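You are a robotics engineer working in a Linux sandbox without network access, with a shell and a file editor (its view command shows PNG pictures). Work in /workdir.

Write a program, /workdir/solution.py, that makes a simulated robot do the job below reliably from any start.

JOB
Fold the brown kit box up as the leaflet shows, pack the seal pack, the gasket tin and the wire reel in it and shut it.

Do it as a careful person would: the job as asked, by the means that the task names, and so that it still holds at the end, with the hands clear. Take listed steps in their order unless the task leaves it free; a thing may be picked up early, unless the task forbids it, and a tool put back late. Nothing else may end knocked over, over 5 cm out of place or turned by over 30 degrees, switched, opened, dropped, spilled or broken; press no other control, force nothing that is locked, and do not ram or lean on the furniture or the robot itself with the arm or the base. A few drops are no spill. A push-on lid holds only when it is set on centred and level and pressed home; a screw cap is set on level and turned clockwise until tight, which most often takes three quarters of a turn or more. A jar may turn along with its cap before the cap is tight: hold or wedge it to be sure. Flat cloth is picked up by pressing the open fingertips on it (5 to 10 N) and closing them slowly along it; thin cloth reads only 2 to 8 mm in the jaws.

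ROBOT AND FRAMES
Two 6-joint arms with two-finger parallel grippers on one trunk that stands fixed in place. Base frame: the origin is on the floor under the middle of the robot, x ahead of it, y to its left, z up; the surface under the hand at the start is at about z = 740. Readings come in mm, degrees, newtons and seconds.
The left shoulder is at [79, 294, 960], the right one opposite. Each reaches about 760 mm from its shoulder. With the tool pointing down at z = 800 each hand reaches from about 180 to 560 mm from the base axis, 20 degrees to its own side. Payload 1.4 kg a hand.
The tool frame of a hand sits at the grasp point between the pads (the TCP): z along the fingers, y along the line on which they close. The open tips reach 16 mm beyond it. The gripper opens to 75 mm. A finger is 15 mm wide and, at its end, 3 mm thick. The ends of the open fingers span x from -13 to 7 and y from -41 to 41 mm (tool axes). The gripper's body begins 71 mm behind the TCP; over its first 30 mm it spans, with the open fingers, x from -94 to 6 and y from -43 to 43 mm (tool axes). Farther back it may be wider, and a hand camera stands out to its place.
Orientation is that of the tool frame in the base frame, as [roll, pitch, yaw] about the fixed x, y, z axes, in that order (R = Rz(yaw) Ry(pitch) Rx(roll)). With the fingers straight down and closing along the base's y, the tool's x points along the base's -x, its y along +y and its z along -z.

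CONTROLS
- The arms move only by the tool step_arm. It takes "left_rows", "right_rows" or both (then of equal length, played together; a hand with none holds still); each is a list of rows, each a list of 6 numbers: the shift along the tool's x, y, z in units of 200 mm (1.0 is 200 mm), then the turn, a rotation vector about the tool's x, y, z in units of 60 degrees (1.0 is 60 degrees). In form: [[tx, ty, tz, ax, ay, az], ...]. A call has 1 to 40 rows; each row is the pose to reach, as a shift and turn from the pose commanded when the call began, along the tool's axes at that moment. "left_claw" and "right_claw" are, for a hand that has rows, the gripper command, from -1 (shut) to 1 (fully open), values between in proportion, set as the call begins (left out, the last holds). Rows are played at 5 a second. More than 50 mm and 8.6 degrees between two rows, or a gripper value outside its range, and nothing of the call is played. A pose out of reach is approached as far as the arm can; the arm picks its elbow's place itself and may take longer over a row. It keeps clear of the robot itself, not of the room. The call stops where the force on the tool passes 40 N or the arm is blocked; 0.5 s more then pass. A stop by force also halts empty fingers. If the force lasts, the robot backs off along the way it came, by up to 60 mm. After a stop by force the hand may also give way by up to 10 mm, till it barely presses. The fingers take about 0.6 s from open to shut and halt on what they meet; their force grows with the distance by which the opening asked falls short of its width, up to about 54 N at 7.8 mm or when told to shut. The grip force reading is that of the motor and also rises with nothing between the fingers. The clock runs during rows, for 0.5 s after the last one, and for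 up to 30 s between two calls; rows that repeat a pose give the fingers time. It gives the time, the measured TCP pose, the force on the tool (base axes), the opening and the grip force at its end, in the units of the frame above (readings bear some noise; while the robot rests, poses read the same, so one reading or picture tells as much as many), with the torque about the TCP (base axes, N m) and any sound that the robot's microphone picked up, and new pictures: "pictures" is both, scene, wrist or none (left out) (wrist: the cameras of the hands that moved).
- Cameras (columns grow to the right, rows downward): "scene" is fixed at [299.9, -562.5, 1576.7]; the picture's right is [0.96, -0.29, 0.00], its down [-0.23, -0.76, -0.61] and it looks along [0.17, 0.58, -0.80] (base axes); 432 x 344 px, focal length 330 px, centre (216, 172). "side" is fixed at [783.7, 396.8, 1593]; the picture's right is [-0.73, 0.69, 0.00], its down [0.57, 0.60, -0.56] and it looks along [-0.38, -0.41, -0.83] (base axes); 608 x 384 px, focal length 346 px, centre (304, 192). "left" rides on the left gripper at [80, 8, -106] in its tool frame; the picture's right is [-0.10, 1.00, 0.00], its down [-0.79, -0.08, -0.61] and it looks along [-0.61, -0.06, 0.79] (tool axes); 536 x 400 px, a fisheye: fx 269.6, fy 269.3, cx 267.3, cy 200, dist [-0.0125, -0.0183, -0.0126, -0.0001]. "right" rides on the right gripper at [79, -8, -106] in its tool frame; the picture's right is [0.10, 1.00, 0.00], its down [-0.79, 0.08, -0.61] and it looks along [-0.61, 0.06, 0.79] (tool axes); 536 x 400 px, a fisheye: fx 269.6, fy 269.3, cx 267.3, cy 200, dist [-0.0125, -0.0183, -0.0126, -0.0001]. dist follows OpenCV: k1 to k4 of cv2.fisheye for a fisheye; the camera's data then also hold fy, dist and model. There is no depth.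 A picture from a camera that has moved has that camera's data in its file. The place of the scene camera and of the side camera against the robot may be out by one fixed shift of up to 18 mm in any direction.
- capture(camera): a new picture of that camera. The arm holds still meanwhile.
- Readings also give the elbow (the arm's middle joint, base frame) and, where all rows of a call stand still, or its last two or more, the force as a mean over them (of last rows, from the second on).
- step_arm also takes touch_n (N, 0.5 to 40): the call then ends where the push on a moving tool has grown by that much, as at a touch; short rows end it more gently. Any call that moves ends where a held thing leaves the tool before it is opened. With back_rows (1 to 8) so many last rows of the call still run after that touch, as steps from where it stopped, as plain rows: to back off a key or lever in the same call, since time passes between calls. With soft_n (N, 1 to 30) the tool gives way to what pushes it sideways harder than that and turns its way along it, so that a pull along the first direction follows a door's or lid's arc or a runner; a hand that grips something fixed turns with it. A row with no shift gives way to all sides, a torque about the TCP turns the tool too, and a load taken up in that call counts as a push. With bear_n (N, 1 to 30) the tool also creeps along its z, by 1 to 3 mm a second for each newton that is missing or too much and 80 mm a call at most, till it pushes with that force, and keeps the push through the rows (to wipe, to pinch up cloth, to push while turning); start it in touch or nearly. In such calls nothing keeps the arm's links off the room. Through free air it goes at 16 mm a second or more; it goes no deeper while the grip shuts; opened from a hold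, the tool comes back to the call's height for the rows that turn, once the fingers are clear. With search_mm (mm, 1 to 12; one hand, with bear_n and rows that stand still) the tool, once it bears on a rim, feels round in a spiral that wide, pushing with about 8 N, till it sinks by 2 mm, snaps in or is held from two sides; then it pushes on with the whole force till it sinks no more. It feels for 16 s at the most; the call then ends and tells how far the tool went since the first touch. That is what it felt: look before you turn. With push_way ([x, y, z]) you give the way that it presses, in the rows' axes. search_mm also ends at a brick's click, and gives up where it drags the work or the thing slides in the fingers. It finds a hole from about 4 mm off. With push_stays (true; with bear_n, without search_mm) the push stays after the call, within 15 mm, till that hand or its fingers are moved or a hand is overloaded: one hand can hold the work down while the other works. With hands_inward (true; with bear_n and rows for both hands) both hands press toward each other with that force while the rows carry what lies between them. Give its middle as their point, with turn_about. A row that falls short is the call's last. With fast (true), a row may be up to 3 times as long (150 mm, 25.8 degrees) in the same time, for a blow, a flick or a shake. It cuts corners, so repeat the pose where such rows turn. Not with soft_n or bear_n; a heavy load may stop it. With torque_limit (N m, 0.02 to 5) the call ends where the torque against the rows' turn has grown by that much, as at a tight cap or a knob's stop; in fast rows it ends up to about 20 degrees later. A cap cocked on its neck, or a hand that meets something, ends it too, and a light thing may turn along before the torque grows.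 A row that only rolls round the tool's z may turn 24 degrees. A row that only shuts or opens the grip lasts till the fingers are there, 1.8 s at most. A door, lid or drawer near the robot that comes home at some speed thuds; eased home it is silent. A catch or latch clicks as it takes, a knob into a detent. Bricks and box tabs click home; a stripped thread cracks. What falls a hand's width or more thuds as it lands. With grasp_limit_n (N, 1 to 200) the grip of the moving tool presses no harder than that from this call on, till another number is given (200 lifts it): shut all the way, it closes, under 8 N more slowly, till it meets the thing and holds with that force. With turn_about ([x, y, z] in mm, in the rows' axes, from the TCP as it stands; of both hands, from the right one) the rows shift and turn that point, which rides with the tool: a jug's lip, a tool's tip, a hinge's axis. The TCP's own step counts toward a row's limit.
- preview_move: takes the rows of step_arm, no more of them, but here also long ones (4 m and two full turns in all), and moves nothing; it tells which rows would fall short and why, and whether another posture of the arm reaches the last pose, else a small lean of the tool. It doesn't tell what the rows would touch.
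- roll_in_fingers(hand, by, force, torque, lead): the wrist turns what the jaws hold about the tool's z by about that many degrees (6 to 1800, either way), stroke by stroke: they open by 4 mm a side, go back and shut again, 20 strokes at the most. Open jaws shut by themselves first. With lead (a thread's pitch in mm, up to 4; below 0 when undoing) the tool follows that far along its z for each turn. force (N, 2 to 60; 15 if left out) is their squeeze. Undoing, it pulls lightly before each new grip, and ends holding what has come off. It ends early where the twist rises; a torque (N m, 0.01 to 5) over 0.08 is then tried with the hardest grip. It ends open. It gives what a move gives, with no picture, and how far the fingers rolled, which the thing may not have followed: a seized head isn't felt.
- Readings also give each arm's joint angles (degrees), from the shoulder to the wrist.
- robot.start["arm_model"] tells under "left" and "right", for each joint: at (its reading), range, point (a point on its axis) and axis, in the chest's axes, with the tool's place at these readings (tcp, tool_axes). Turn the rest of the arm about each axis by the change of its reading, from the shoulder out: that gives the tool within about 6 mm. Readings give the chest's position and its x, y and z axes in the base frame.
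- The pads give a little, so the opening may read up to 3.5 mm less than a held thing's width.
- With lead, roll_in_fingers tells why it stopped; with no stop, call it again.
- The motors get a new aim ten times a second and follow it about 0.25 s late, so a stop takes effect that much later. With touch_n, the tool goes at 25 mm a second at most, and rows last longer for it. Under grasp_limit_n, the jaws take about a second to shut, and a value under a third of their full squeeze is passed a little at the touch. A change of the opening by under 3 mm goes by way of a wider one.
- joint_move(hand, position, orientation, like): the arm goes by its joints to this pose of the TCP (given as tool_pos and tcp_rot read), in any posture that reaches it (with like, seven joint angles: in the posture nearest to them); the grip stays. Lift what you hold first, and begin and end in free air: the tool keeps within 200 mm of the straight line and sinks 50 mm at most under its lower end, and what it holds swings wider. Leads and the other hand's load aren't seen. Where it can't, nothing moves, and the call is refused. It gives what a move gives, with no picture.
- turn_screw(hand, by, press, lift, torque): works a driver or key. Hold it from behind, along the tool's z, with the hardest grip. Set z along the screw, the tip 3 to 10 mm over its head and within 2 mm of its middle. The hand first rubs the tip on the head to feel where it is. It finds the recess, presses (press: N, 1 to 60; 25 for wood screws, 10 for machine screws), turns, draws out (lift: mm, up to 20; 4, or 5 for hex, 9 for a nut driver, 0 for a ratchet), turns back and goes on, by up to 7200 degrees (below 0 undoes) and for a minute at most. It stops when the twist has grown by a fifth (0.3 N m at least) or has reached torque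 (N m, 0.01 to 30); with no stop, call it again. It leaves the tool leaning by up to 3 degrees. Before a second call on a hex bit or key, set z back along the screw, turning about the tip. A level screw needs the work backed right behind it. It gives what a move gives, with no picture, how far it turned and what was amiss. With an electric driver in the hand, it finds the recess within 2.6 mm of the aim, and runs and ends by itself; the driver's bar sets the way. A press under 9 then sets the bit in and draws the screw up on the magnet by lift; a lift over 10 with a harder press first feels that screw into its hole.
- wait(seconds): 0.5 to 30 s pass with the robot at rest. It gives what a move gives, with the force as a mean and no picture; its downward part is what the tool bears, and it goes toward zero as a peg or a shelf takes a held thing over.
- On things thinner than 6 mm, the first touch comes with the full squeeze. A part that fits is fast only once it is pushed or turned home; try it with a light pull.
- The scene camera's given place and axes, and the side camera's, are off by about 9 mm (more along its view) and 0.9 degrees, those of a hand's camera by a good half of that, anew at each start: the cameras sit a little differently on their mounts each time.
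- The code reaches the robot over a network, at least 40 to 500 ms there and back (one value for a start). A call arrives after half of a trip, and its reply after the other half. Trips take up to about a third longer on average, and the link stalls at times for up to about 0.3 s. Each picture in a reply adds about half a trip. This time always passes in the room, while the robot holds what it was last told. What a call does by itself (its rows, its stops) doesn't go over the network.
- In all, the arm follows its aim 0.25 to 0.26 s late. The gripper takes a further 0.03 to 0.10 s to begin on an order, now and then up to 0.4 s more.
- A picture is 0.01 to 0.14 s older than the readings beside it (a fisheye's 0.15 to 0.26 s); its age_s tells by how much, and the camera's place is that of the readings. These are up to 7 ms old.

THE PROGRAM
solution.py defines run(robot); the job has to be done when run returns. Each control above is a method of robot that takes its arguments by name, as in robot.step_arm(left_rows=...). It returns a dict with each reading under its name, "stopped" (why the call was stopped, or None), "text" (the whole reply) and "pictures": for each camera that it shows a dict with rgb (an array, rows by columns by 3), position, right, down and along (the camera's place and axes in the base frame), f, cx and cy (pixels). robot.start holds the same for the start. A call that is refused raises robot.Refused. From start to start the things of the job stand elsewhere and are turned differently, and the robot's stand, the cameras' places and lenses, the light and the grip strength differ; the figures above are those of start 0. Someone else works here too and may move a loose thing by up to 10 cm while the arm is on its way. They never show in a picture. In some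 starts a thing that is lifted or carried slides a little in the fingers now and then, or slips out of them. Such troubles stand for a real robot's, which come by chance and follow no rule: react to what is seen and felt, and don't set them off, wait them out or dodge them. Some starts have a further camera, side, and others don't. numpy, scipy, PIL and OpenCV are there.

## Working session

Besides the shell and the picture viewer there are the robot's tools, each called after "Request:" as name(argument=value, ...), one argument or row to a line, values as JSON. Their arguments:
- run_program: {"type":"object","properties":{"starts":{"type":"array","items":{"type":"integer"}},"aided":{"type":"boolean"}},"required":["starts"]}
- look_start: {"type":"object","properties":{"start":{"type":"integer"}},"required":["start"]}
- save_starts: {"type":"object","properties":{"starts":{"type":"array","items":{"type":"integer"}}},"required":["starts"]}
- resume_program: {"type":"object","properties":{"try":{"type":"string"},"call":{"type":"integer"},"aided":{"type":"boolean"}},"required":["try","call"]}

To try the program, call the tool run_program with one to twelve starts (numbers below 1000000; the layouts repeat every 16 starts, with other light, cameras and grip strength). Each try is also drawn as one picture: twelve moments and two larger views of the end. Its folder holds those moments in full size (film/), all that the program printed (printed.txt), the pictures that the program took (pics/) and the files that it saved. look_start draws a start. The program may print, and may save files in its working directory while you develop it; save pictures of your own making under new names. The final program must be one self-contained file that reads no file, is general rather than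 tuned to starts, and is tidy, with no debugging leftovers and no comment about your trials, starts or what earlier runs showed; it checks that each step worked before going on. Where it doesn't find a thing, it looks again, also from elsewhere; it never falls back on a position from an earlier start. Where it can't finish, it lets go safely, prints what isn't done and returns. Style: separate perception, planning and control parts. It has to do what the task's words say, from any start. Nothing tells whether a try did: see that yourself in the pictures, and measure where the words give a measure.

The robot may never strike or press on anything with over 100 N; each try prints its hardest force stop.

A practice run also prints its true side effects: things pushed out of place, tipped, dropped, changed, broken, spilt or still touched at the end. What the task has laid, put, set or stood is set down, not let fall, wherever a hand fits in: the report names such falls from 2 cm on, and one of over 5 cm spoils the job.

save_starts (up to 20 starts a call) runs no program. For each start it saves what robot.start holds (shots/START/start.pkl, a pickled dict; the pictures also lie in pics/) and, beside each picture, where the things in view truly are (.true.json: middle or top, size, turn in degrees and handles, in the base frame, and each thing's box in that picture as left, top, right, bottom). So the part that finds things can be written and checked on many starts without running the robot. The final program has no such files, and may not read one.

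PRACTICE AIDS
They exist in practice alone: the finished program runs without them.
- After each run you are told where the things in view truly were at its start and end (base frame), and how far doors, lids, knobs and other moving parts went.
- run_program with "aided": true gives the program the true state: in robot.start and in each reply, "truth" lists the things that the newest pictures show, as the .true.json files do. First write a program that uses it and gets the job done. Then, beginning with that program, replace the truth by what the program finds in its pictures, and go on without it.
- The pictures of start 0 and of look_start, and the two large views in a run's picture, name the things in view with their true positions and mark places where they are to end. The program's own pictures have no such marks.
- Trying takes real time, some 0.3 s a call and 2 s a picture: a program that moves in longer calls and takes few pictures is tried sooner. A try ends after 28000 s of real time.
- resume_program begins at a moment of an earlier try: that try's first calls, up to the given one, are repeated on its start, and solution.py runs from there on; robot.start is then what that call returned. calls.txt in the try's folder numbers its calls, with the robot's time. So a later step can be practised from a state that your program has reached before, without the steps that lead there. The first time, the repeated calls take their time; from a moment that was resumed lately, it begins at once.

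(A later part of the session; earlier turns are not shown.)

Request:
resume_program(
  try="004_start12",
  call=19,
  aided=true,
)

```text
start 12: the program ran to its end; ended at 66 s after 16 calls; force stops 0; side effects: none; picture: runs/021_start12/film.png
truly, at the start (base frame, mm): brown kit box middle [424.0, 27.0, 741.0], turned -175.0 degrees; seal pack middle [353.0, 302.0, 750.0], turned 137.0 degrees; brown kit box inside top [425.0, 25.0, 743.0], turned -175.0 degrees; gasket tin middle [560.0, 323.0, 749.0], turned 17.0 degrees; wire reel middle [328.0, -395.0, 749.0], turned -145.0 degrees; brown kit box right back ear middle [322.0, -88.0, 741.0], turned to 0.0 degrees (shut 90.0, open 0.0); brown kit box right side middle [314.0, 18.0, 741.0], turned to 0.0 degrees (shut 90.0, open 0.0); diaphragm middle [370.0, 575.0, 751.0], turned -90.0 degrees; brown kit box right lid wing middle [341.0, -191.0, 741.0], turned to 0.0 degrees (shut 90.0, open 0.0); scrap tray middle [430.0, 435.0, 752.0], turned -90.0 degrees; brown kit box back wall middle [433.0, -79.0, 741.0], turned to -0.0 degrees (shut 90.0, open 0.0); ring nut middle [325.0, 670.0, 748.0], turned -90.0 degrees; brown kit box right front ear middle [305.0, 125.0, 741.0], turned to -0.0 degrees (shut 90.0, open 0.0); brown kit box lid middle [441.0, -180.0, 741.0], turned to 0.0 degrees (shut 90.0, open 0.0); brown kit box front wall middle [416.0, 133.0, 741.0], turned to -0.0 degrees (shut 90.0, open 0.0); torn diaphragm middle [500.0, 575.0, 751.0], turned -90.0 degrees
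truly, at the end (base frame, mm): brown kit box middle [425.0, 27.0, 741.0], turned -176.0 degrees; seal pack middle [353.0, 302.0, 750.0], turned 137.0 degrees; brown kit box inside top [425.0, 26.0, 743.0], turned -176.0 degrees; gasket tin middle [560.0, 323.0, 749.0], turned 17.0 degrees; wire reel middle [328.0, -395.0, 749.0], turned -145.0 degrees; brown kit box left side middle [535.0, 36.0, 742.0], turned to 0.0 degrees (shut 90.0, open 0.0); brown kit box right side middle [314.0, 19.0, 742.0], turned to 0.7 degrees (shut 90.0, open 0.0); brown kit box left back ear middle [543.0, -69.0, 742.0], turned to 0.2 degrees (shut 90.0, open 0.0); brown kit box right front ear middle [306.0, 126.0, 742.0], turned to -0.0 degrees (shut 90.0, open 0.0); brown kit box back wall middle [433.0, -79.0, 742.0], turned to 0.1 degrees (shut 90.0, open 0.0); brown kit box front wall middle [416.0, 133.0, 742.0], turned to 0.3 degrees (shut 90.0, open 0.0); brown kit box left front ear middle [527.0, 143.0, 742.0], turned to 0.0 degrees (shut 90.0, open 0.0); brown kit box wall top middle [414.0, 161.0, 742.0], turned to -0.0 degrees (shut 90.0, open 0.0); brown kit box right back ear middle [322.0, -87.0, 742.0], turned to 0.0 degrees (shut 90.0, open 0.0); brown kit box inner wall middle [412.0, 188.0, 742.0], turned to -0.0 degrees (shut 90.0, open 0.0); brown kit box left lid wing middle [541.0, -175.0, 742.0], turned to 1.0 degrees (shut 90.0, open 0.0)
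truly, parts that move: brown kit box right back ear turns from 90 (shut) to 0 (open) degrees: 0 at the start, 0 to 0 on the way, 0 at the end; brown kit box right side turns from 90 (shut) to 0 (open) degrees: 0 at the start, 0 to 0.7 on the way, 0.7 at the end; brown kit box right lid wing turns from 90 (shut) to 0 (open) degrees: 0 at the start, 0 to 0 on the way, 0 at the end; brown kit box back wall turns from 90 (shut) to 0 (open) degrees: -0 at the start, -0 to 0.6 on the way, 0.1 at the end; brown kit box right front ear turns from 90 (shut) to 0 (open) degrees: -0 at the start, -0.1 to -0 on the way, -0 at the end; brown kit box lid turns from 90 (shut) to 0 (open) degrees: 0 at the start, 0 to 0 on the way, 0 at the end; brown kit box front wall turns from 90 (shut) to 0 (open) degrees: -0 at the start, -0 to 0.3 on the way, 0.3 at the end; brown kit box wall top turns from 90 (shut) to 0 (open) degrees: -0 at the start, -0 to -0 on the way, -0 at the end
l tip[-132.8   38.2    2.9] F[-6.3  1.   2.4]
l tip[-131.7   38.6    9.9] F[-4.7 -0.6 -0.6]
l tip[-108.4   36.9   58.7] F[-1.   1.  -0.2] [26]   box425,27,4
  # 27 ['left hand out of reach, approached as far as the arm can: row 1 (row 1: the arm would meet the other arm; short by 3.0 mm and 0.0 degrees)']
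l tip[-94.4  30.7  69. ] F[ 1.3 -0.5 -1.1] [28]   box425,27,4
  # 29 ['left hand out of reach, approached as far as the arm can: row 1 (row 1: the arm would meet the other arm; short by 9.0 mm and 0.0 degrees)']
l tip[-94.2  30.9  68.8] F[-0.1 -0.2 -0.6] [30]   box425,27,4
  # 32 ['left hand out of reach, approached as far as the arm can: row 1 (row 1: the arm would meet the other arm; short by 23.0 mm and 1.0 degrees)']
[33] off  box425,27,4
[35] free  box425,27,4
saved a at call 35
```

```bash
cd /workdir && ls -la src dev old runs | head -120
```

```text
dev:
total 40
drwxr-xr-x  2 agent agent 4096 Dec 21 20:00 .
drwxr-xr-x 10 agent agent 4096 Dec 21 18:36 ..
-rw-r--r--  1 agent agent 3318 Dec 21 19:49 audit.py
-rw-r--r--  1 agent agent  102 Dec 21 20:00 e.py
-rw-r--r--  1 agent agent  621 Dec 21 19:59 lib.py
-rw-r--r--  1 agent agent 1409 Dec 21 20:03 man.py
-rw-r--r--  1 agent agent  347 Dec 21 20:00 mk.py
-rw-r--r--  1 agent agent  572 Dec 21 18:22 mont.py
-rw-r--r--  1 agent agent 4291 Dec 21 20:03 rig.py

old:
total 52
drwxr-xr-x  2 agent agent 4096 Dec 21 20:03 .
drwxr-xr-x 10 agent agent 4096 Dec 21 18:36 ..
-rw-r--r--  1 agent agent 1415 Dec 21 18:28 a1.py
-rw-r--r--  1 agent agent 2536 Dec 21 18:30 a2.py
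-rw-r--r--  1 agent agent 1944 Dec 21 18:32 a3.py
-rw-r--r--  1 agent agent 2978 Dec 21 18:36 base.py
-rw-r--r--  1 agent agent 1925 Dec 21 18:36 cam.py
-rw-r--r--  1 agent agent  993 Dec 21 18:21 e1.py
-rw-r--r--  1 agent agent 1729 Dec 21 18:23 e2.py
-rw-r--r--  1 agent agent 2226 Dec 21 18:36 flat.py
-rw-r--r--  1 agent agent 1399 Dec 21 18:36 kin.py
-rw-r--r--  1 agent agent 6926 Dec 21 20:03 rig1.py

runs:
total 92
drwxr-xr-x 23 agent agent 4096 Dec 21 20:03 .
drwxr-xr-x 10 agent agent 4096 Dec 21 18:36 ..
drwxr-xr-x  4 agent agent 4096 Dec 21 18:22 002_start12
drwxr-xr-x  4 agent agent 4096 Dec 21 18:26 003_start12
drwxr-xr-x  4 agent agent 4096 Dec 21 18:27 003_start4
drwxr-xr-x  4 agent agent 4096 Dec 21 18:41 004_start12
drwxr-xr-x  4 agent agent 4096 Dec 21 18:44 005_start12
drwxr-xr-x  4 agent agent 4096 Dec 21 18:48 006_start12
drwxr-xr-x  4 agent agent 4096 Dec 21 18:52 007_start12
drwxr-xr-x  4 agent agent 4096 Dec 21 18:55 008_start12
drwxr-xr-x  4 agent agent 4096 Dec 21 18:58 009_start12
drwxr-xr-x  4 agent agent 4096 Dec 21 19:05 010_start12
drwxr-xr-x  4 agent agent 4096 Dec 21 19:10 011_start12
drwxr-xr-x  4 agent agent 4096 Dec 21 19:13 012_start12
drwxr-xr-x  4 agent agent 4096 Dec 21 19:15 013_start12
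drwxr-xr-x  4 agent agent 4096 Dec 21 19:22 014_start12
drwxr-xr-x  4 agent agent 4096 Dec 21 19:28 015_start12
drwxr-xr-x  4 agent agent 4096 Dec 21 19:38 016_start12
drwxr-xr-x  4 agent agent 4096 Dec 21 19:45 017_start12
drwxr-xr-x  4 agent agent 4096 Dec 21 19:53 018_start12
drwxr-xr-x  4 agent agent 4096 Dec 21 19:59 019_start12
drwxr-xr-x  4 agent agent 4096 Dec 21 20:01 020_start12
drwxr-xr-x  4 agent agent 4096 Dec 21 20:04 021_start12

src:
total 48
drwxr-xr-x  2 agent agent 4096 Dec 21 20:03 .
drwxr-xr-x 10 agent agent 4096 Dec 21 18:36 ..
-rw-r--r--  1 agent agent 6717 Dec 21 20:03 10_geometry.py
-rw-r--r--  1 agent agent 3161 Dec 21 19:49 20_box.py
-rw-r--r--  1 agent agent 4468 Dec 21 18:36 30_camera.py
-rw-r--r--  1 agent agent 3334 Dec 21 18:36 35_flat.py
-rw-r--r--  1 agent agent 6344 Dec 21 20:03 40_plan.py
-rw-r--r--  1 agent agent 4913 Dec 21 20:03 60_arms.py
```

```bash
cd /workdir && cat src/10_geometry.py src/20_box.py
```

```text
import math

import cv2
import numpy as np
from scipy.ndimage import gaussian_filter1d
from scipy.optimize import least_squares
from scipy.spatial.transform import Rotation

HANDS = ("left", "right")
TABLE_Z = 740.0
X, Y, Z = np.eye(3)


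# ---------------------------------------------------------------- geometry

def vec(*values):
    return np.array(values, float)


def unit(v):
    v = np.asarray(v, float)
    return v / np.linalg.norm(v)


def sin(degrees):
    return math.sin(math.radians(degrees))


def cos(degrees):
    return math.cos(math.radians(degrees))


def turn(axis, degrees):
    """Rotation matrix about a unit axis."""
    x, y, z = axis
    k = np.array([[0, -z, y], [z, 0, -x], [-y, x, 0]])
    return np.eye(3) + sin(degrees) * k + (1 - cos(degrees)) * (k @ k)


def from_rotvec(degrees):
    angle = math.sqrt(degrees[0] ** 2 + degrees[1] ** 2 + degrees[2] ** 2)
    return turn(np.asarray(degrees) / angle, angle) if angle > 1e-9 else np.eye(3)


def to_rotvec(matrix):
    return Rotation.from_matrix(matrix).as_rotvec(degrees=True)


class Pose:
    """A rigid placement: position p (mm) and axes R."""

    def __init__(self, p=(0, 0, 0), R=None):
        self.p = np.array(p, float)
        self.R = np.eye(3) if R is None else R

    def __matmul__(self, other):
        return Pose(self.p + self.R @ other.p, self.R @ other.R)

    def __call__(self, points):
        return np.asarray(points, float) @ self.R.T + self.p

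    def inverse(self):
        return Pose(-self.R.T @ self.p, self.R.T)

    def shifted(self, shift):
        return Pose(self.p + shift, self.R)

    def towards(self, other, share):
        return Pose(self.p + (other.p - self.p) * share,
                    self.R @ from_rotvec(to_rotvec(self.R.T @ other.R) * share))

    def gap(self, other):
        """Distance (mm) and angle (degrees) to another pose."""
        return np.linalg.norm(other.p - self.p), np.linalg.norm(to_rotvec(self.R.T @ other.R))


class Push(Pose):
    """A tool pose at which the fingertips are to exert a force (N)."""

    def __init__(self, pose, force):
        super().__init__(pose.p, pose.R)
        self.force = np.array(force, float)


def small_pose(six):
    return Pose(six[:3], from_rotvec(six[3:6]))


def table_pose(x, y, yaw):
    return Pose((x, y, TABLE_Z), turn(Z, yaw))


def tool_axes(along, camera_side):
    """Tool axes with the fingers along one direction and the camera towards another."""
    z = unit(along)
    x = unit(np.asarray(camera_side, float) - z * np.dot(camera_side, z))
    return np.column_stack([x, np.cross(z, x), z])


class Kinematics:
    """One arm as its motors see it, and a calibrated map to where the tool truly is."""

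    # prior spread of: joint zeros, sag per N m, foot of the arm, camera mount
    SPREAD = np.array([2.5] * 6 + [0.05, 0.08, 0.08, 0.6, 0.6, 0.2] + [6] * 3 + [0.6] * 3 + [5] * 3 + [0.5] * 3)

    STIFFNESS = vec(80, 80, 80, 10, 10, 10)  # N m per radian

    def __init__(self, start, hand):
        model = start["arm_model"][hand]
        used = [i for i, axis in enumerate(model["axis"]) if np.linalg.norm(axis) > 0.5]
        chest = Pose(start["chest position"], np.array(start["chest axes"]).T)
        self.used = used
        self.home = np.array(model["at"])[used]
        self.limits = np.array(model["range"])[used]
        self.points = chest(np.array(model["point"])[used])
        self.axes = [unit(chest.R @ model["axis"][i]) for i in used]
        axes = Rotation.from_matrix(chest.R @ np.array(model["tool_axes"]).T).as_matrix()
        self.tool = Pose(chest(model["tcp"]), axes)
        self.errors = np.zeros(len(self.SPREAD))
        self.mount = Pose()
        self.tool_in_camera = Pose()

    def chain(self, joints):
        """Tool pose, and a point and the direction of each joint's axis."""
        R, t, points, axes = np.eye(3), np.zeros(3), [], []
        for point, axis, angle in zip(self.points, self.axes, joints - self.home):
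            p, a = R @ point + t, R @ axis
            step = turn(a, angle)
            R, t = step @ R, step @ (t - p) + p
            points.append(p)
            axes.append(a)
        return Pose(t, R) @ self.tool, np.array(points), np.array(axes)

    def solve(self, pose, joints=None):
        """Joint angles for a pose, and by how much (mm) they miss it."""
        joints = np.array(self.home if joints is None else joints, float)
        for _ in range(30):
            tool, points, axes = self.chain(joints)
            miss = np.r_[pose.p - tool.p, 3.5 * to_rotvec(pose.R @ tool.R.T)]
            if np.linalg.norm(miss) < 0.05:
                break
            jacobian = np.vstack([np.cross(axes, tool.p - points).T, 200 * axes.T])
            step = np.degrees(np.linalg.solve(jacobian.T @ jacobian + 30 * np.eye(6), jacobian.T @ miss))
            step *= min(1, 25 / (np.abs(step).max() + 1e-9))
            joints = np.clip(joints + step, *self.limits.T)
        return joints, np.linalg.norm(miss)

    def posture(self, joints):
        """Joint angles together with the rough gravity torque on each joint."""
        tool, points, axes = self.chain(joints)
        masses = [(tool((-44, 0, -110)), 10, 6), (points[3], 12, 3), (points[2], 16, 2)]
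        torques = np.zeros(6)
        for centre, weight, carried_by in masses:
            arms = centre - points[:carried_by]
            torques[:carried_by] += weight * (arms[:, 0] * axes[:carried_by, 1] - arms[:, 1] * axes[:carried_by, 0]) / 1000
        return joints, torques

    def camera_pose(self, posture, errors=None):
        errors = self.errors if errors is None else errors
        joints, torques = posture
        tool = self.chain(joints + errors[:6] + errors[6:12] * torques)[0]
        centre = Pose((400, 0, 800))
        foot = centre @ small_pose(errors[12:18]) @ centre.inverse()
        return foot @ tool @ Pose(errors[18:21]) @ self.mount @ Pose(R=from_rotvec(errors[21:24]))

    def true_pose(self, joints):
        return self.camera_pose(self.posture(joints)) @ self.tool_in_camera

    def joints_for(self, true, joints=None):
        """Joint readings at which the tool truly has this pose."""
        joints = self.solve(true, joints)[0]
        for _ in range(3):
            joints = self.solve(self.chain(joints)[0] @ self.true_pose(joints).inverse() @ true, joints)[0]
        return joints

    def pushing(self, joints, force):
        """The command under which the tool stays at these joints while its tips exert a force."""
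        tool, points, axes = self.chain(joints)
        torques = np.cross(axes, (tool((0, 0, 16)) - points) / 1000) @ force
        return self.chain(joints + np.degrees(torques / self.STIFFNESS))[0]

# ---------------------------------------------------------------- the box

# Box frame: origin on the table under the middle of the base; u away from the robot, v from the lid to the front wall.
CARD = 3.0
NEAR, FAR = -1, 1
FRONT, BACK = 1, -1


class Panel:
    """A stiff piece of the blank: its outline when flat, and the crease that joins it to its parent."""

    def __init__(self, parent, outline, crease=(0, 0), outward=(0, 1)):
        self.parent = parent
        self.outline = np.array([(u, v, CARD / 2) for u, v in outline])
        self.crease = vec(*crease, CARD / 2)
        self.outward = vec(*outward, 0)
        self.axis = np.cross(self.outward, Z)

    def fold(self, angle):
        R = turn(self.axis, angle)
        return Pose(self.crease - R @ self.crease, R)


def mirrored(half):
    return half + [(-u, v) for u, v in reversed(half)]


def side(s):
    return "near side" if s == NEAR else "far side"


def ear(s, t):
    return ("near " if s == NEAR else "far ") + ("front ear" if t == FRONT else "back ear")


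def wing(s):
    return "near wing" if s == NEAR else "far wing"


def make_panels():
    panels = {
        "base": Panel(None, mirrored([(86.5, -81.5), (86.5, 81.5)])),
        "front wall": Panel("base", mirrored([(86.5, 81.5), (86.5, 130.4)]), (0, 81.5), (0, 1)),
        "wall top": Panel("front wall", mirrored([(84.5, 130.4), (84.5, 137.4)]), (0, 130.4), (0, 1)),
        "inner wall": Panel("wall top", mirrored([(83.5, 137.4), (80.5, 184.5), (65, 184.5), (64, 187.3), (30, 187.3),
                                                  (29, 184.5)]), (0, 137.4), (0, 1)),
        "back wall": Panel("base", mirrored([(86.5, -130.5), (86.5, -81.5)]), (0, -81.5), (0, -1)),
        "lid": Panel("back wall", mirrored([(82, -283.5), (82, -130.5)]), (0, -130.5), (0, -1)),
        "flap": Panel("lid", mirrored([(64, -323.5), (77, -283.5)]), (0, -283.5), (0, -1)),
    }
    for s in (NEAR, FAR):
        def on_side(points):
            return [(s * u, v) for u, v in points][::s]
        panels[side(s)] = Panel("base", on_side([(86.5, -78.2), (135.5, -78.2), (135.5, 78.2), (86.5, 78.2)]),
                                (s * 86.5, 0), (s, 0))
        panels[ear(s, FRONT)] = Panel(side(s), on_side([(89, 78.2), (133.5, 78.2), (133.5, 117.5), (123, 137.3),
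                                                        (89, 137.3)]), (0, 78.2), (0, 1))
        panels[ear(s, BACK)] = Panel(side(s), on_side([(89, -135.5), (123, -135.5), (133.3, -114), (133.3, -78.2),
                                                       (89, -78.2)]), (0, -78.2), (0, -1))
        panels[wing(s)] = Panel("lid", on_side([(82, -275.8), (121.7, -260.7), (121.7, -183.5), (112.5, -164.7),
                                                (103.5, -151.9), (94.7, -143.6), (82, -137.2)]), (s * 82, 0), (s, 0))
    return panels


PANELS = make_panels()


def panel_pose(name, angles):
    """Takes points of the flat blank to where they are in the box frame at these crease angles."""
    panel = PANELS[name]
    if panel.parent is None:
        return Pose()
    return panel_pose(panel.parent, angles) @ panel.fold(angles.get(name, 0))
```

```bash
cd /workdir && cat src/40_plan.py src/60_arms.py dev/rig.py dev/man.py dev/e.py dev/mk.py
```

```text
# ---------------------------------------------------------------- planning: free paths

def hand_spheres(opening):
    """Spheres (x, y, z, radius) in the tool frame that cover a hand."""
    spheres = [(x, y, -86, 19) for x in (-79, -44, -9) for y in (-28, 0, 28)]
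    spheres += [(-44, 0, z, 31) for z in (-118, -145, -175)]
    spheres += [(x, 0, -122, 9) for x in (0, 20, 40, 60)] + [(83, 0, -117, 20)]
    for sign in (-1, 1):
        spheres += [(x, sign * (opening / 2 + 12), -64, 13) for x in (-84, -64, -44, -24, -4)]
        for height, radius in ((3, 3), (10, 4), (20, 5), (32, 6), (46, 8), (60, 9)):
            for x in np.linspace(6 - radius, min(6 - radius, radius - 0.87 * height), 1 + height // 15):
                spheres.append((x, sign * (opening / 2 + 0.8 * radius), 16 - height, radius))
    return np.array(spheres, float)


def distance_to_block(points, low, high):
    outside = np.maximum(np.maximum(low - points, points - high), 0)
    return np.sqrt((outside * outside).sum(-1))


class Router:
    """Finds joint paths on which the arms keep clear of each other, their stand, the table and the box."""

    STAND = (vec(-100, -415, 830), vec(202, 415, 896))
    MARGIN = 14

    def __init__(self, kinematics):
        self.kinematics = kinematics
        self.blocks = []

    def avoid_box(self, pose, angles):
        self.blocks = []
        for name, panel in PANELS.items():
            low, high = panel.outline.min(0) - (0, 0, CARD / 2), panel.outline.max(0) + (0, 0, CARD / 2)
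            self.blocks.append(((pose @ panel_pose(name, angles)).inverse(), low, high))

    def rest(self, hand):
        """Joints that hold a hand up on its own side."""
        y = 250 if hand == "left" else -250
        return self.kinematics[hand].solve(Pose((370, y, 930), tool_axes((0.25, 0, -1), -X)))[0]

    def body(self, hand, joints, spheres):
        kinematics = self.kinematics[hand]
        read, points, axes = kinematics.chain(joints)
        true = kinematics.true_pose(joints)
        points = points + true.p - read.p
        wrist = true((-44, 0, -166))
        motor = axes[4] * np.sign(axes[4] @ (points[4] - wrist))
        arm = [wrist + motor * 45, wrist + motor * 68] + [points[3] + (points[2] - points[3]) * k / 7 for k in range(8)]
        return np.vstack([true(spheres[:, :3]), arm]), np.r_[spheres[:, 3], 35, 35, 44, [37] * 7]

    def room(self, body):
        """Clearance of an arm from the table, the stand and the box."""
        centres, radii = body
        gaps = [centres[:, 2] - TABLE_Z - CARD, distance_to_block(centres, *self.STAND)]
        gaps += [distance_to_block(frame(centres), low, high) for frame, low, high in self.blocks]
        return (np.min(gaps, 0) - radii).min()

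    @staticmethod
    def apart(a, b):
        return (np.linalg.norm(a[0][:, None] - b[0], axis=-1) - a[1][:, None] - b[1]).min()

    def raised(self, hand, joints, height):
        """Joints with the tool this much higher, leaning outwards where the wrist needs it."""
        kinematics = self.kinematics[hand]
        tool, _, axes = kinematics.chain(joints)
        for lean in (0, 10, 20, 30):
            higher, miss = kinematics.solve(Pose(tool.p + height * Z, turn(axes[3], -lean) @ tool.R), joints)
            if miss < 1:
                break
        return higher

    def route(self, hand, start, goal, height, by_rest=False):
        """Joint angles in steps of at most 5 degrees."""
        stops = [start, goal]
        if height:
            tops = [self.kinematics[hand].chain(q)[0].p[2] for q in stops]
            stops[1:1] = [self.raised(hand, q, max(0, min(tops) + height - top)) for q, top in zip(stops, tops)]
        if by_rest:
            stops.insert(len(stops) // 2, self.rest(hand))
        path = [start]
        for a, b in zip(stops, stops[1:]):
            steps = max(math.ceil((np.abs(b - a) * (1.3, 1.3, 1.3, 1, 1, 0.7)).max() / 5), 1)
            path += [a + (b - a) * k / steps for k in range(1, steps + 1)]
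        return path

    def plan(self, now, goals, openings):
        """Equally long joint paths for both arms; an arm without a goal stays."""
        spheres = {hand: hand_spheres(openings[hand]) for hand in HANDS}
        routes = {}
        for hand in HANDS:
            options = [(0, False), (50, False), (110, False), (180, False), (80, True), (180, True)]
            paths = (self.route(hand, now[hand], goals[hand], *o) for o in options) if hand in goals else [[now[hand]]]
            scored = []
            for path in paths:
                bodies = [self.body(hand, joints, spheres[hand]) for joints in path]
                rooms = [self.room(body) for body in bodies]
                scored.append((min(rooms) - min(self.MARGIN, rooms[0], rooms[-1]), path, bodies))
            best = max(score for score, _, _ in scored)
            routes[hand] = [(path, bodies) for score, path, bodies in scored if score >= min(best, -1)]
        choices = []
        for left, left_bodies in routes["left"]:
            for right, right_bodies in routes["right"]:
                steps, gap = self.interleave(left_bodies, right_bodies)
                plan = {"left": [left[i] for i, _ in steps], "right": [right[j] for _, j in steps]}
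                choices.append((min(gap, -1), -len(steps), plan))
                if gap >= -1:
                    break
            if choices[-1][0] >= -1:
                break
        return max(choices, key=lambda choice: choice[:2])[2]

    def interleave(self, left, right):
        """Steps through two paths, one arm waiting for the other where needed, and the clearance that is missing."""
        gaps = np.array([[self.apart(a, b) for b in right] for a in left])
        gaps -= min(2 * self.MARGIN, gaps[0, 0], gaps[-1, -1])
        cost = np.full((len(left) + 1, len(right) + 1), np.inf)
        cost[0, 0] = 0
        for i in range(len(left)):
            for j in range(len(right)):
                cost[i + 1, j + 1] = 1 + min(gaps[i, j], 0) ** 2 + min(cost[i, j], cost[i, j + 1], cost[i + 1, j])
        steps = [(len(left) - 1, len(right) - 1)]
        while steps[0] != (0, 0):
            i, j = steps[0]
            steps.insert(0, min([(i - 1, j - 1), (i - 1, j), (i, j - 1)], key=lambda s: cost[s[0] + 1, s[1] + 1]))
        return steps, min(gaps[step] for step in steps)


# ---------------------------------------------------------------- control: the arms

class Arms:
    """Moves the tools along true poses, and tells where they are and what the cameras see."""

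    def __init__(self, robot):
        self.robot = robot
        self.readings = robot.start
        self.kinematics = {hand: Kinematics(robot.start, hand) for hand in HANDS}
        self.router = Router(self.kinematics)
        self.commanded = {hand: self.read(hand) for hand in HANDS}
        self.heard = ""
        for hand, kinematics in self.kinematics.items():
            kinematics.mount = self.read(hand).inverse() @ Camera(robot.start["pictures"][hand]).pose
            kinematics.tool_in_camera = kinematics.mount.inverse()

    def call(self, control, **arguments):
        reply = getattr(self.robot, control)(**arguments)
        if "left_tool_pos" in reply:
            self.readings = reply
        self.heard += reply["text"]
        return reply

    def read(self, hand):
        axes = Rotation.from_euler("xyz", self.readings[hand + "_tcp_rot"], degrees=True).as_matrix()
        return Pose(self.readings[hand + "_tool_pos"], axes)

    def joints(self, hand):
        kinematics = self.kinematics[hand]
        return kinematics.solve(self.read(hand), np.array(self.readings[hand + "_joint angles"])[kinematics.used])[0]

    def tool(self, hand):
        return self.kinematics[hand].true_pose(self.joints(hand))

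    def opening(self, hand):
        return self.readings[hand + "_gripper_width"]

    def wait(self, seconds):
        self.call("wait", seconds=seconds)

    def look(self, name):
        picture = self.call("capture", camera=name)["pictures"][name]
        if name not in HANDS:
            return Camera(picture)
        kinematics = self.kinematics[name]
        return Camera(picture, kinematics.camera_pose(kinematics.posture(self.joints(name))))

    def follow(self, paths, openings=None, step=30, hold=0, **options):
        """Straight moves through lists of poses, both hands in time with each other; False if cut short."""
        length = max(len(path) for path in paths.values())
        commands = {}
        for hand, path in paths.items():
            kinematics, joints = self.kinematics[hand], self.joints(hand)
            commands[hand] = []
            for pose in path:
                joints = kinematics.joints_for(pose, joints)
                commands[hand].append(kinematics.pushing(joints, getattr(pose, "force", np.zeros(3))))
            commands[hand] = commands[hand] or [self.commanded[hand]]
            commands[hand] += commands[hand][-1:] * (max(length, 1) - len(commands[hand]))
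        return self.play(commands, openings or {}, step, hold, options)

    def travel(self, goals, openings=None, hold=1):
        """Brings hands to poses (None: to rest) along free paths."""
        openings = openings or {}
        now = {hand: self.joints(hand) for hand in HANDS}
        goals = {hand: self.router.rest(hand) if pose is None else self.kinematics[hand].joints_for(pose)
                 for hand, pose in goals.items()}
        widest = {hand: max(self.opening(hand), openings.get(hand, 0)) for hand in HANDS}
        plan = self.router.plan(now, goals, widest)
        commands = {hand: [self.kinematics[hand].chain(joints)[0] for joints in plan[hand][1:]] for hand in goals}
        return self.play(commands, openings, 48, hold, {})

    def play(self, commands, openings, step, hold, options):
        rows = {hand: [] for hand in commands}
        last = {hand: self.commanded[hand] for hand in commands}
        for poses in zip(*commands.values()):
            poses = dict(zip(commands, poses))
            count = max(math.ceil(max(np.divide(last[hand].gap(poses[hand]), (step, 8.4)))) for hand in poses) or 1
            for hand in poses:
                rows[hand] += [last[hand].towards(poses[hand], (k + 1) / count) for k in range(count)]
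            last = poses
        rows = {hand: path + path[-1:] * hold for hand, path in rows.items()}
        for first in range(0, len(next(iter(rows.values()))), 40):
            arguments = dict(options)
            for hand, path in rows.items():
                moves = [self.commanded[hand].inverse() @ pose for pose in path[first:first + 40]]
                arguments[hand + "_rows"] = [np.r_[m.p / 200, to_rotvec(m.R) / 60].tolist() for m in moves]
                if hand in openings:
                    arguments[hand + "_claw"] = float(np.clip(openings[hand] / 37.5 - 1, -1, 1))
            reply = self.call("step_arm", **arguments)
            short = [hand for hand in rows if reply["stopped"] or f"{hand} hand out of reach" in reply["text"]]
            for hand, path in rows.items():
                self.commanded[hand] = self.read(hand) if hand in short else path[first:first + 40][-1]
            if short:
                return False
        return True



import pickle, time, base64, io, sys
np.set_printoptions(precision=1, suppress=True, linewidth=170)
TN={'right side':'near side','left side':'far side','right front ear':'near front ear','left front ear':'far front ear','right back ear':'near back ear','left back ear':'far back ear','front wall':'front wall','wall top':'wall top','inner wall':'inner wall','back wall':'back wall','lid':'lid','lid flap':'flap','right lid wing':'near wing','left lid wing':'far wing'}
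AB=dict(zip(TN.values(),'nS fS nFE fFE nBE fBE FW WT IW BW LID FL nW fW'.split()))
class _P(pickle.Pickler):
    def persistent_id(s,o): return ('cls',o.__name__) if isinstance(o,type) and globals().get(o.__name__) is o and o.__module__==__name__ else None
class _U(pickle.Unpickler):
    def persistent_load(s,p): return globals()[p[1]]
def enc(v):
    if isinstance(v,Pose): return ('POSE',v.p,v.R)
    if isinstance(v,Kinematics): return ('KIN',{k:enc(x) for k,x in v.__dict__.items()})
    if isinstance(v,dict): return {k:enc(x) for k,x in v.items() if k!='pictures'}
    return v
def dec(v):
    if isinstance(v,tuple) and v and isinstance(v[0],str):
        if v[0]=='POSE': return Pose(v[1],v[2])
        if v[0]=='KIN': k=Kinematics.__new__(Kinematics); k.__dict__=dec(v[1]); return k
    if isinstance(v,dict): return {k:dec(x) for k,x in v.items()}
    return v
class Rig(Arms):
    def __init__(s,robot):
        s.truth={}; s.calls=0; s.log=[]; s.ang={}; s.note(robot.start); Arms.__init__(s,robot)
    def save(s,name):
        pickle.dump(enc({k:v for k,v in s.__dict__.items() if k not in('robot','log','router','heard')}),open(f'state_{name}.pkl','wb')); print('saved',name,'at call',s.calls)
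    @classmethod
    def load(c,robot,blob):
        s=c.__new__(c); d=dec(pickle.loads(base64.b64decode(blob)))
        if 'kin' in d:
            d['kinematics']={h:dec(('KIN',v)) for h,v in d.pop('kin').items()}; d['commanded']=d.pop('cmd'); d['readings']=d.pop('last'); d['ang']={}
        s.__dict__=d; s.robot=robot; s.log=[]; s.heard=''; s.router=Router(s.kinematics); s.router.avoid_box(s.box,s.ang)
        return s
    def note(s,rep):
        for t in rep.get('truth') or []:
            s.truth[t['name']]=dict(t,call=s.calls)
            if t['name'][14:] in TN: s.ang[TN[t['name'][14:]]]=t['now']
    def call(s,control,**kw):
        s.calls+=1; rep=Arms.call(s,control,**kw); s.note(rep)
        if control!='capture':
            extra=[l[:150] for l in rep['text'].split('\n') if not l.startswith(('left_','right_','chest','clock','left joints','right joints','stops so far'))]
            if extra: print('  #',s.calls,extra)
        else:
            c=kw['camera']; s.log.append(dict(call=s.calls,cam=c,pic=rep['pictures'][c],tools={h:enc(s.tool(h)) for h in HANDS},w={h:s.opening(h) for h in HANDS},pose=enc(s.kinematics[c].camera_pose(s.kinematics[c].posture(s.joints(c)))) if c in HANDS else None,truth=dict(s.truth),ang=dict(s.ang),box=enc(getattr(s,'box',None))))
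        return rep
    def dump(s): pickle.dump(s.log,open('log.pkl','wb'))
    def st(s,h,pt=(3,0,16)):
        T=s.box.inverse()@s.tool(h)
        return f"{h[0]} tip{T(pt)} F{s.box.R.T@np.array(s.readings[h+'_contact_force'])}"
    def angles(s):
        b=s.truth['brown kit box']; out=[]
        for k,v in TN.items():
            t=s.truth.get('brown kit box '+k)
            if t and abs(t['now'])>1.4 and (t['call']>=s.peeked and abs(t['now']-getattr(s,'shown',{}).get(v,0))>.9): out.append(f"{AB[v]}={t['now']:.0f}"); s.shown=dict(getattr(s,'shown',{}),**{v:t['now']})
        return ' '.join(out)+f" box{b['centre'][0]:.0f},{b['centre'][1]:.0f},{b['yaw']%360-180:.0f}"+(f" t{b['tilt']}" if b['tilt'] else '')
    def peek(s,label='',cams=('side',)):
        s.peeked=s.calls+1
        for c in cams: s.look(c)
        print(f'[{s.calls}]',label,s.angles()); s.router.avoid_box(s.box,s.ang)
def at(g,tip,along,side,pt=(3,0,16),F=None):
    R=tool_axes(along,side); T=g.box@Pose(np.array(tip,float)-R@np.array(pt,float),R)
    return T if F is None else Push(T,g.box.R@np.array(F,float))
def tbox(g):
    b=g.truth['brown kit box']; return table_pose(b['centre'][0],b['centre'][1],b['yaw']%360-180)
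def retruth(g): g.box=g.off@tbox(g); g.router.avoid_box(g.box,g.ang)
def setoff(g): g.off=g.box@tbox(g).inverse()
TIP=(3,0,16)
def tip(g,h,pt=TIP): return (g.box.inverse()@g.tool(h))(pt)
class Hold:
    def __init__(s,g,h,p,along,cam,N=16): s.__dict__.update(locals()); s.p=vec(p[0],p[1],3)
    def pose(s,dz=0,F=None): return at(s.g,s.p+dz*Z,s.along,s.cam,TIP,F)
    def press(s,fu=0,fv=0): return s.pose(0,(fu,fv,-s.N))
    def down(s): return [s.pose(0),s.press()]
    def up(s,dz=30):
        s.p[:2]=tip(s.g,s.h)[:2]; return [s.pose(0),s.pose(dz)]
def far_crease(g):
    H=Hold(g,'right',(100,-20),(.12,.5,-1),(0,-1,0),18); w=40; pt=(3,-w/2,16); F=6
    L=lambda u,z,F=None,t=0: at(g,(u,40,z),(.14+t*.004,-.03-t*.003,-1),(0,1,0),pt,F)
    g.travel({'right':H.pose(25),'left':L(-145,25)},{'left':w,'right':0})
    g.follow({'right':H.down(),'left':[L(-142,0),L(-141,0,(0,0,-4))]},step=6,hold=1)
    g.follow({'left':[L(-136,0,(F,0,-4))],'right':[H.press(-F*.3)]},step=8,hold=1); print(g.st('left',pt))
    arc=lambda t,f,n=1: L(86.5-222*cos(t),222*sin(t),(f*cos(t)+n*sin(t),0,n*cos(t)-f*sin(t)),t)
    g.follow({'left':[arc(0,F),arc(3,F)]},step=4); print(g.st('left',pt))
    for ts in ((6,10,15),(20,25,30),(35,40,45,49)):
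        g.follow({'left':[arc(t,F if t<25 else 4.5) for t in ts]},step=10); print(g.st('left',pt),end=' '); g.peek()
    g.wait(3)
    g.follow({'left':[arc(t,3,0) for t in (45,35,25,15)]+[L(-160,55)]},step=25); g.peek('off')
    g.follow({'right':H.up(50)},step=10); g.peek('free'); retruth(g)
def run(robot):
    g=Rig.load(robot,STATE); setoff(g)
    far_crease(g)
    g.save('a')
    g.dump()
import sys,glob,base64
# mk.py exp.py [state.pkl]
s=''.join(open(f).read() for f in sorted(glob.glob('/workdir/src/*.py')))+open('/workdir/dev/rig.py').read()+open('/workdir/dev/man.py').read()
if len(sys.argv)>2: s+='\nSTATE=%r\n'%base64.b64encode(open(sys.argv[2],'rb').read())
open('/workdir/solution.py','w').write(s+open(sys.argv[1]).read())
```

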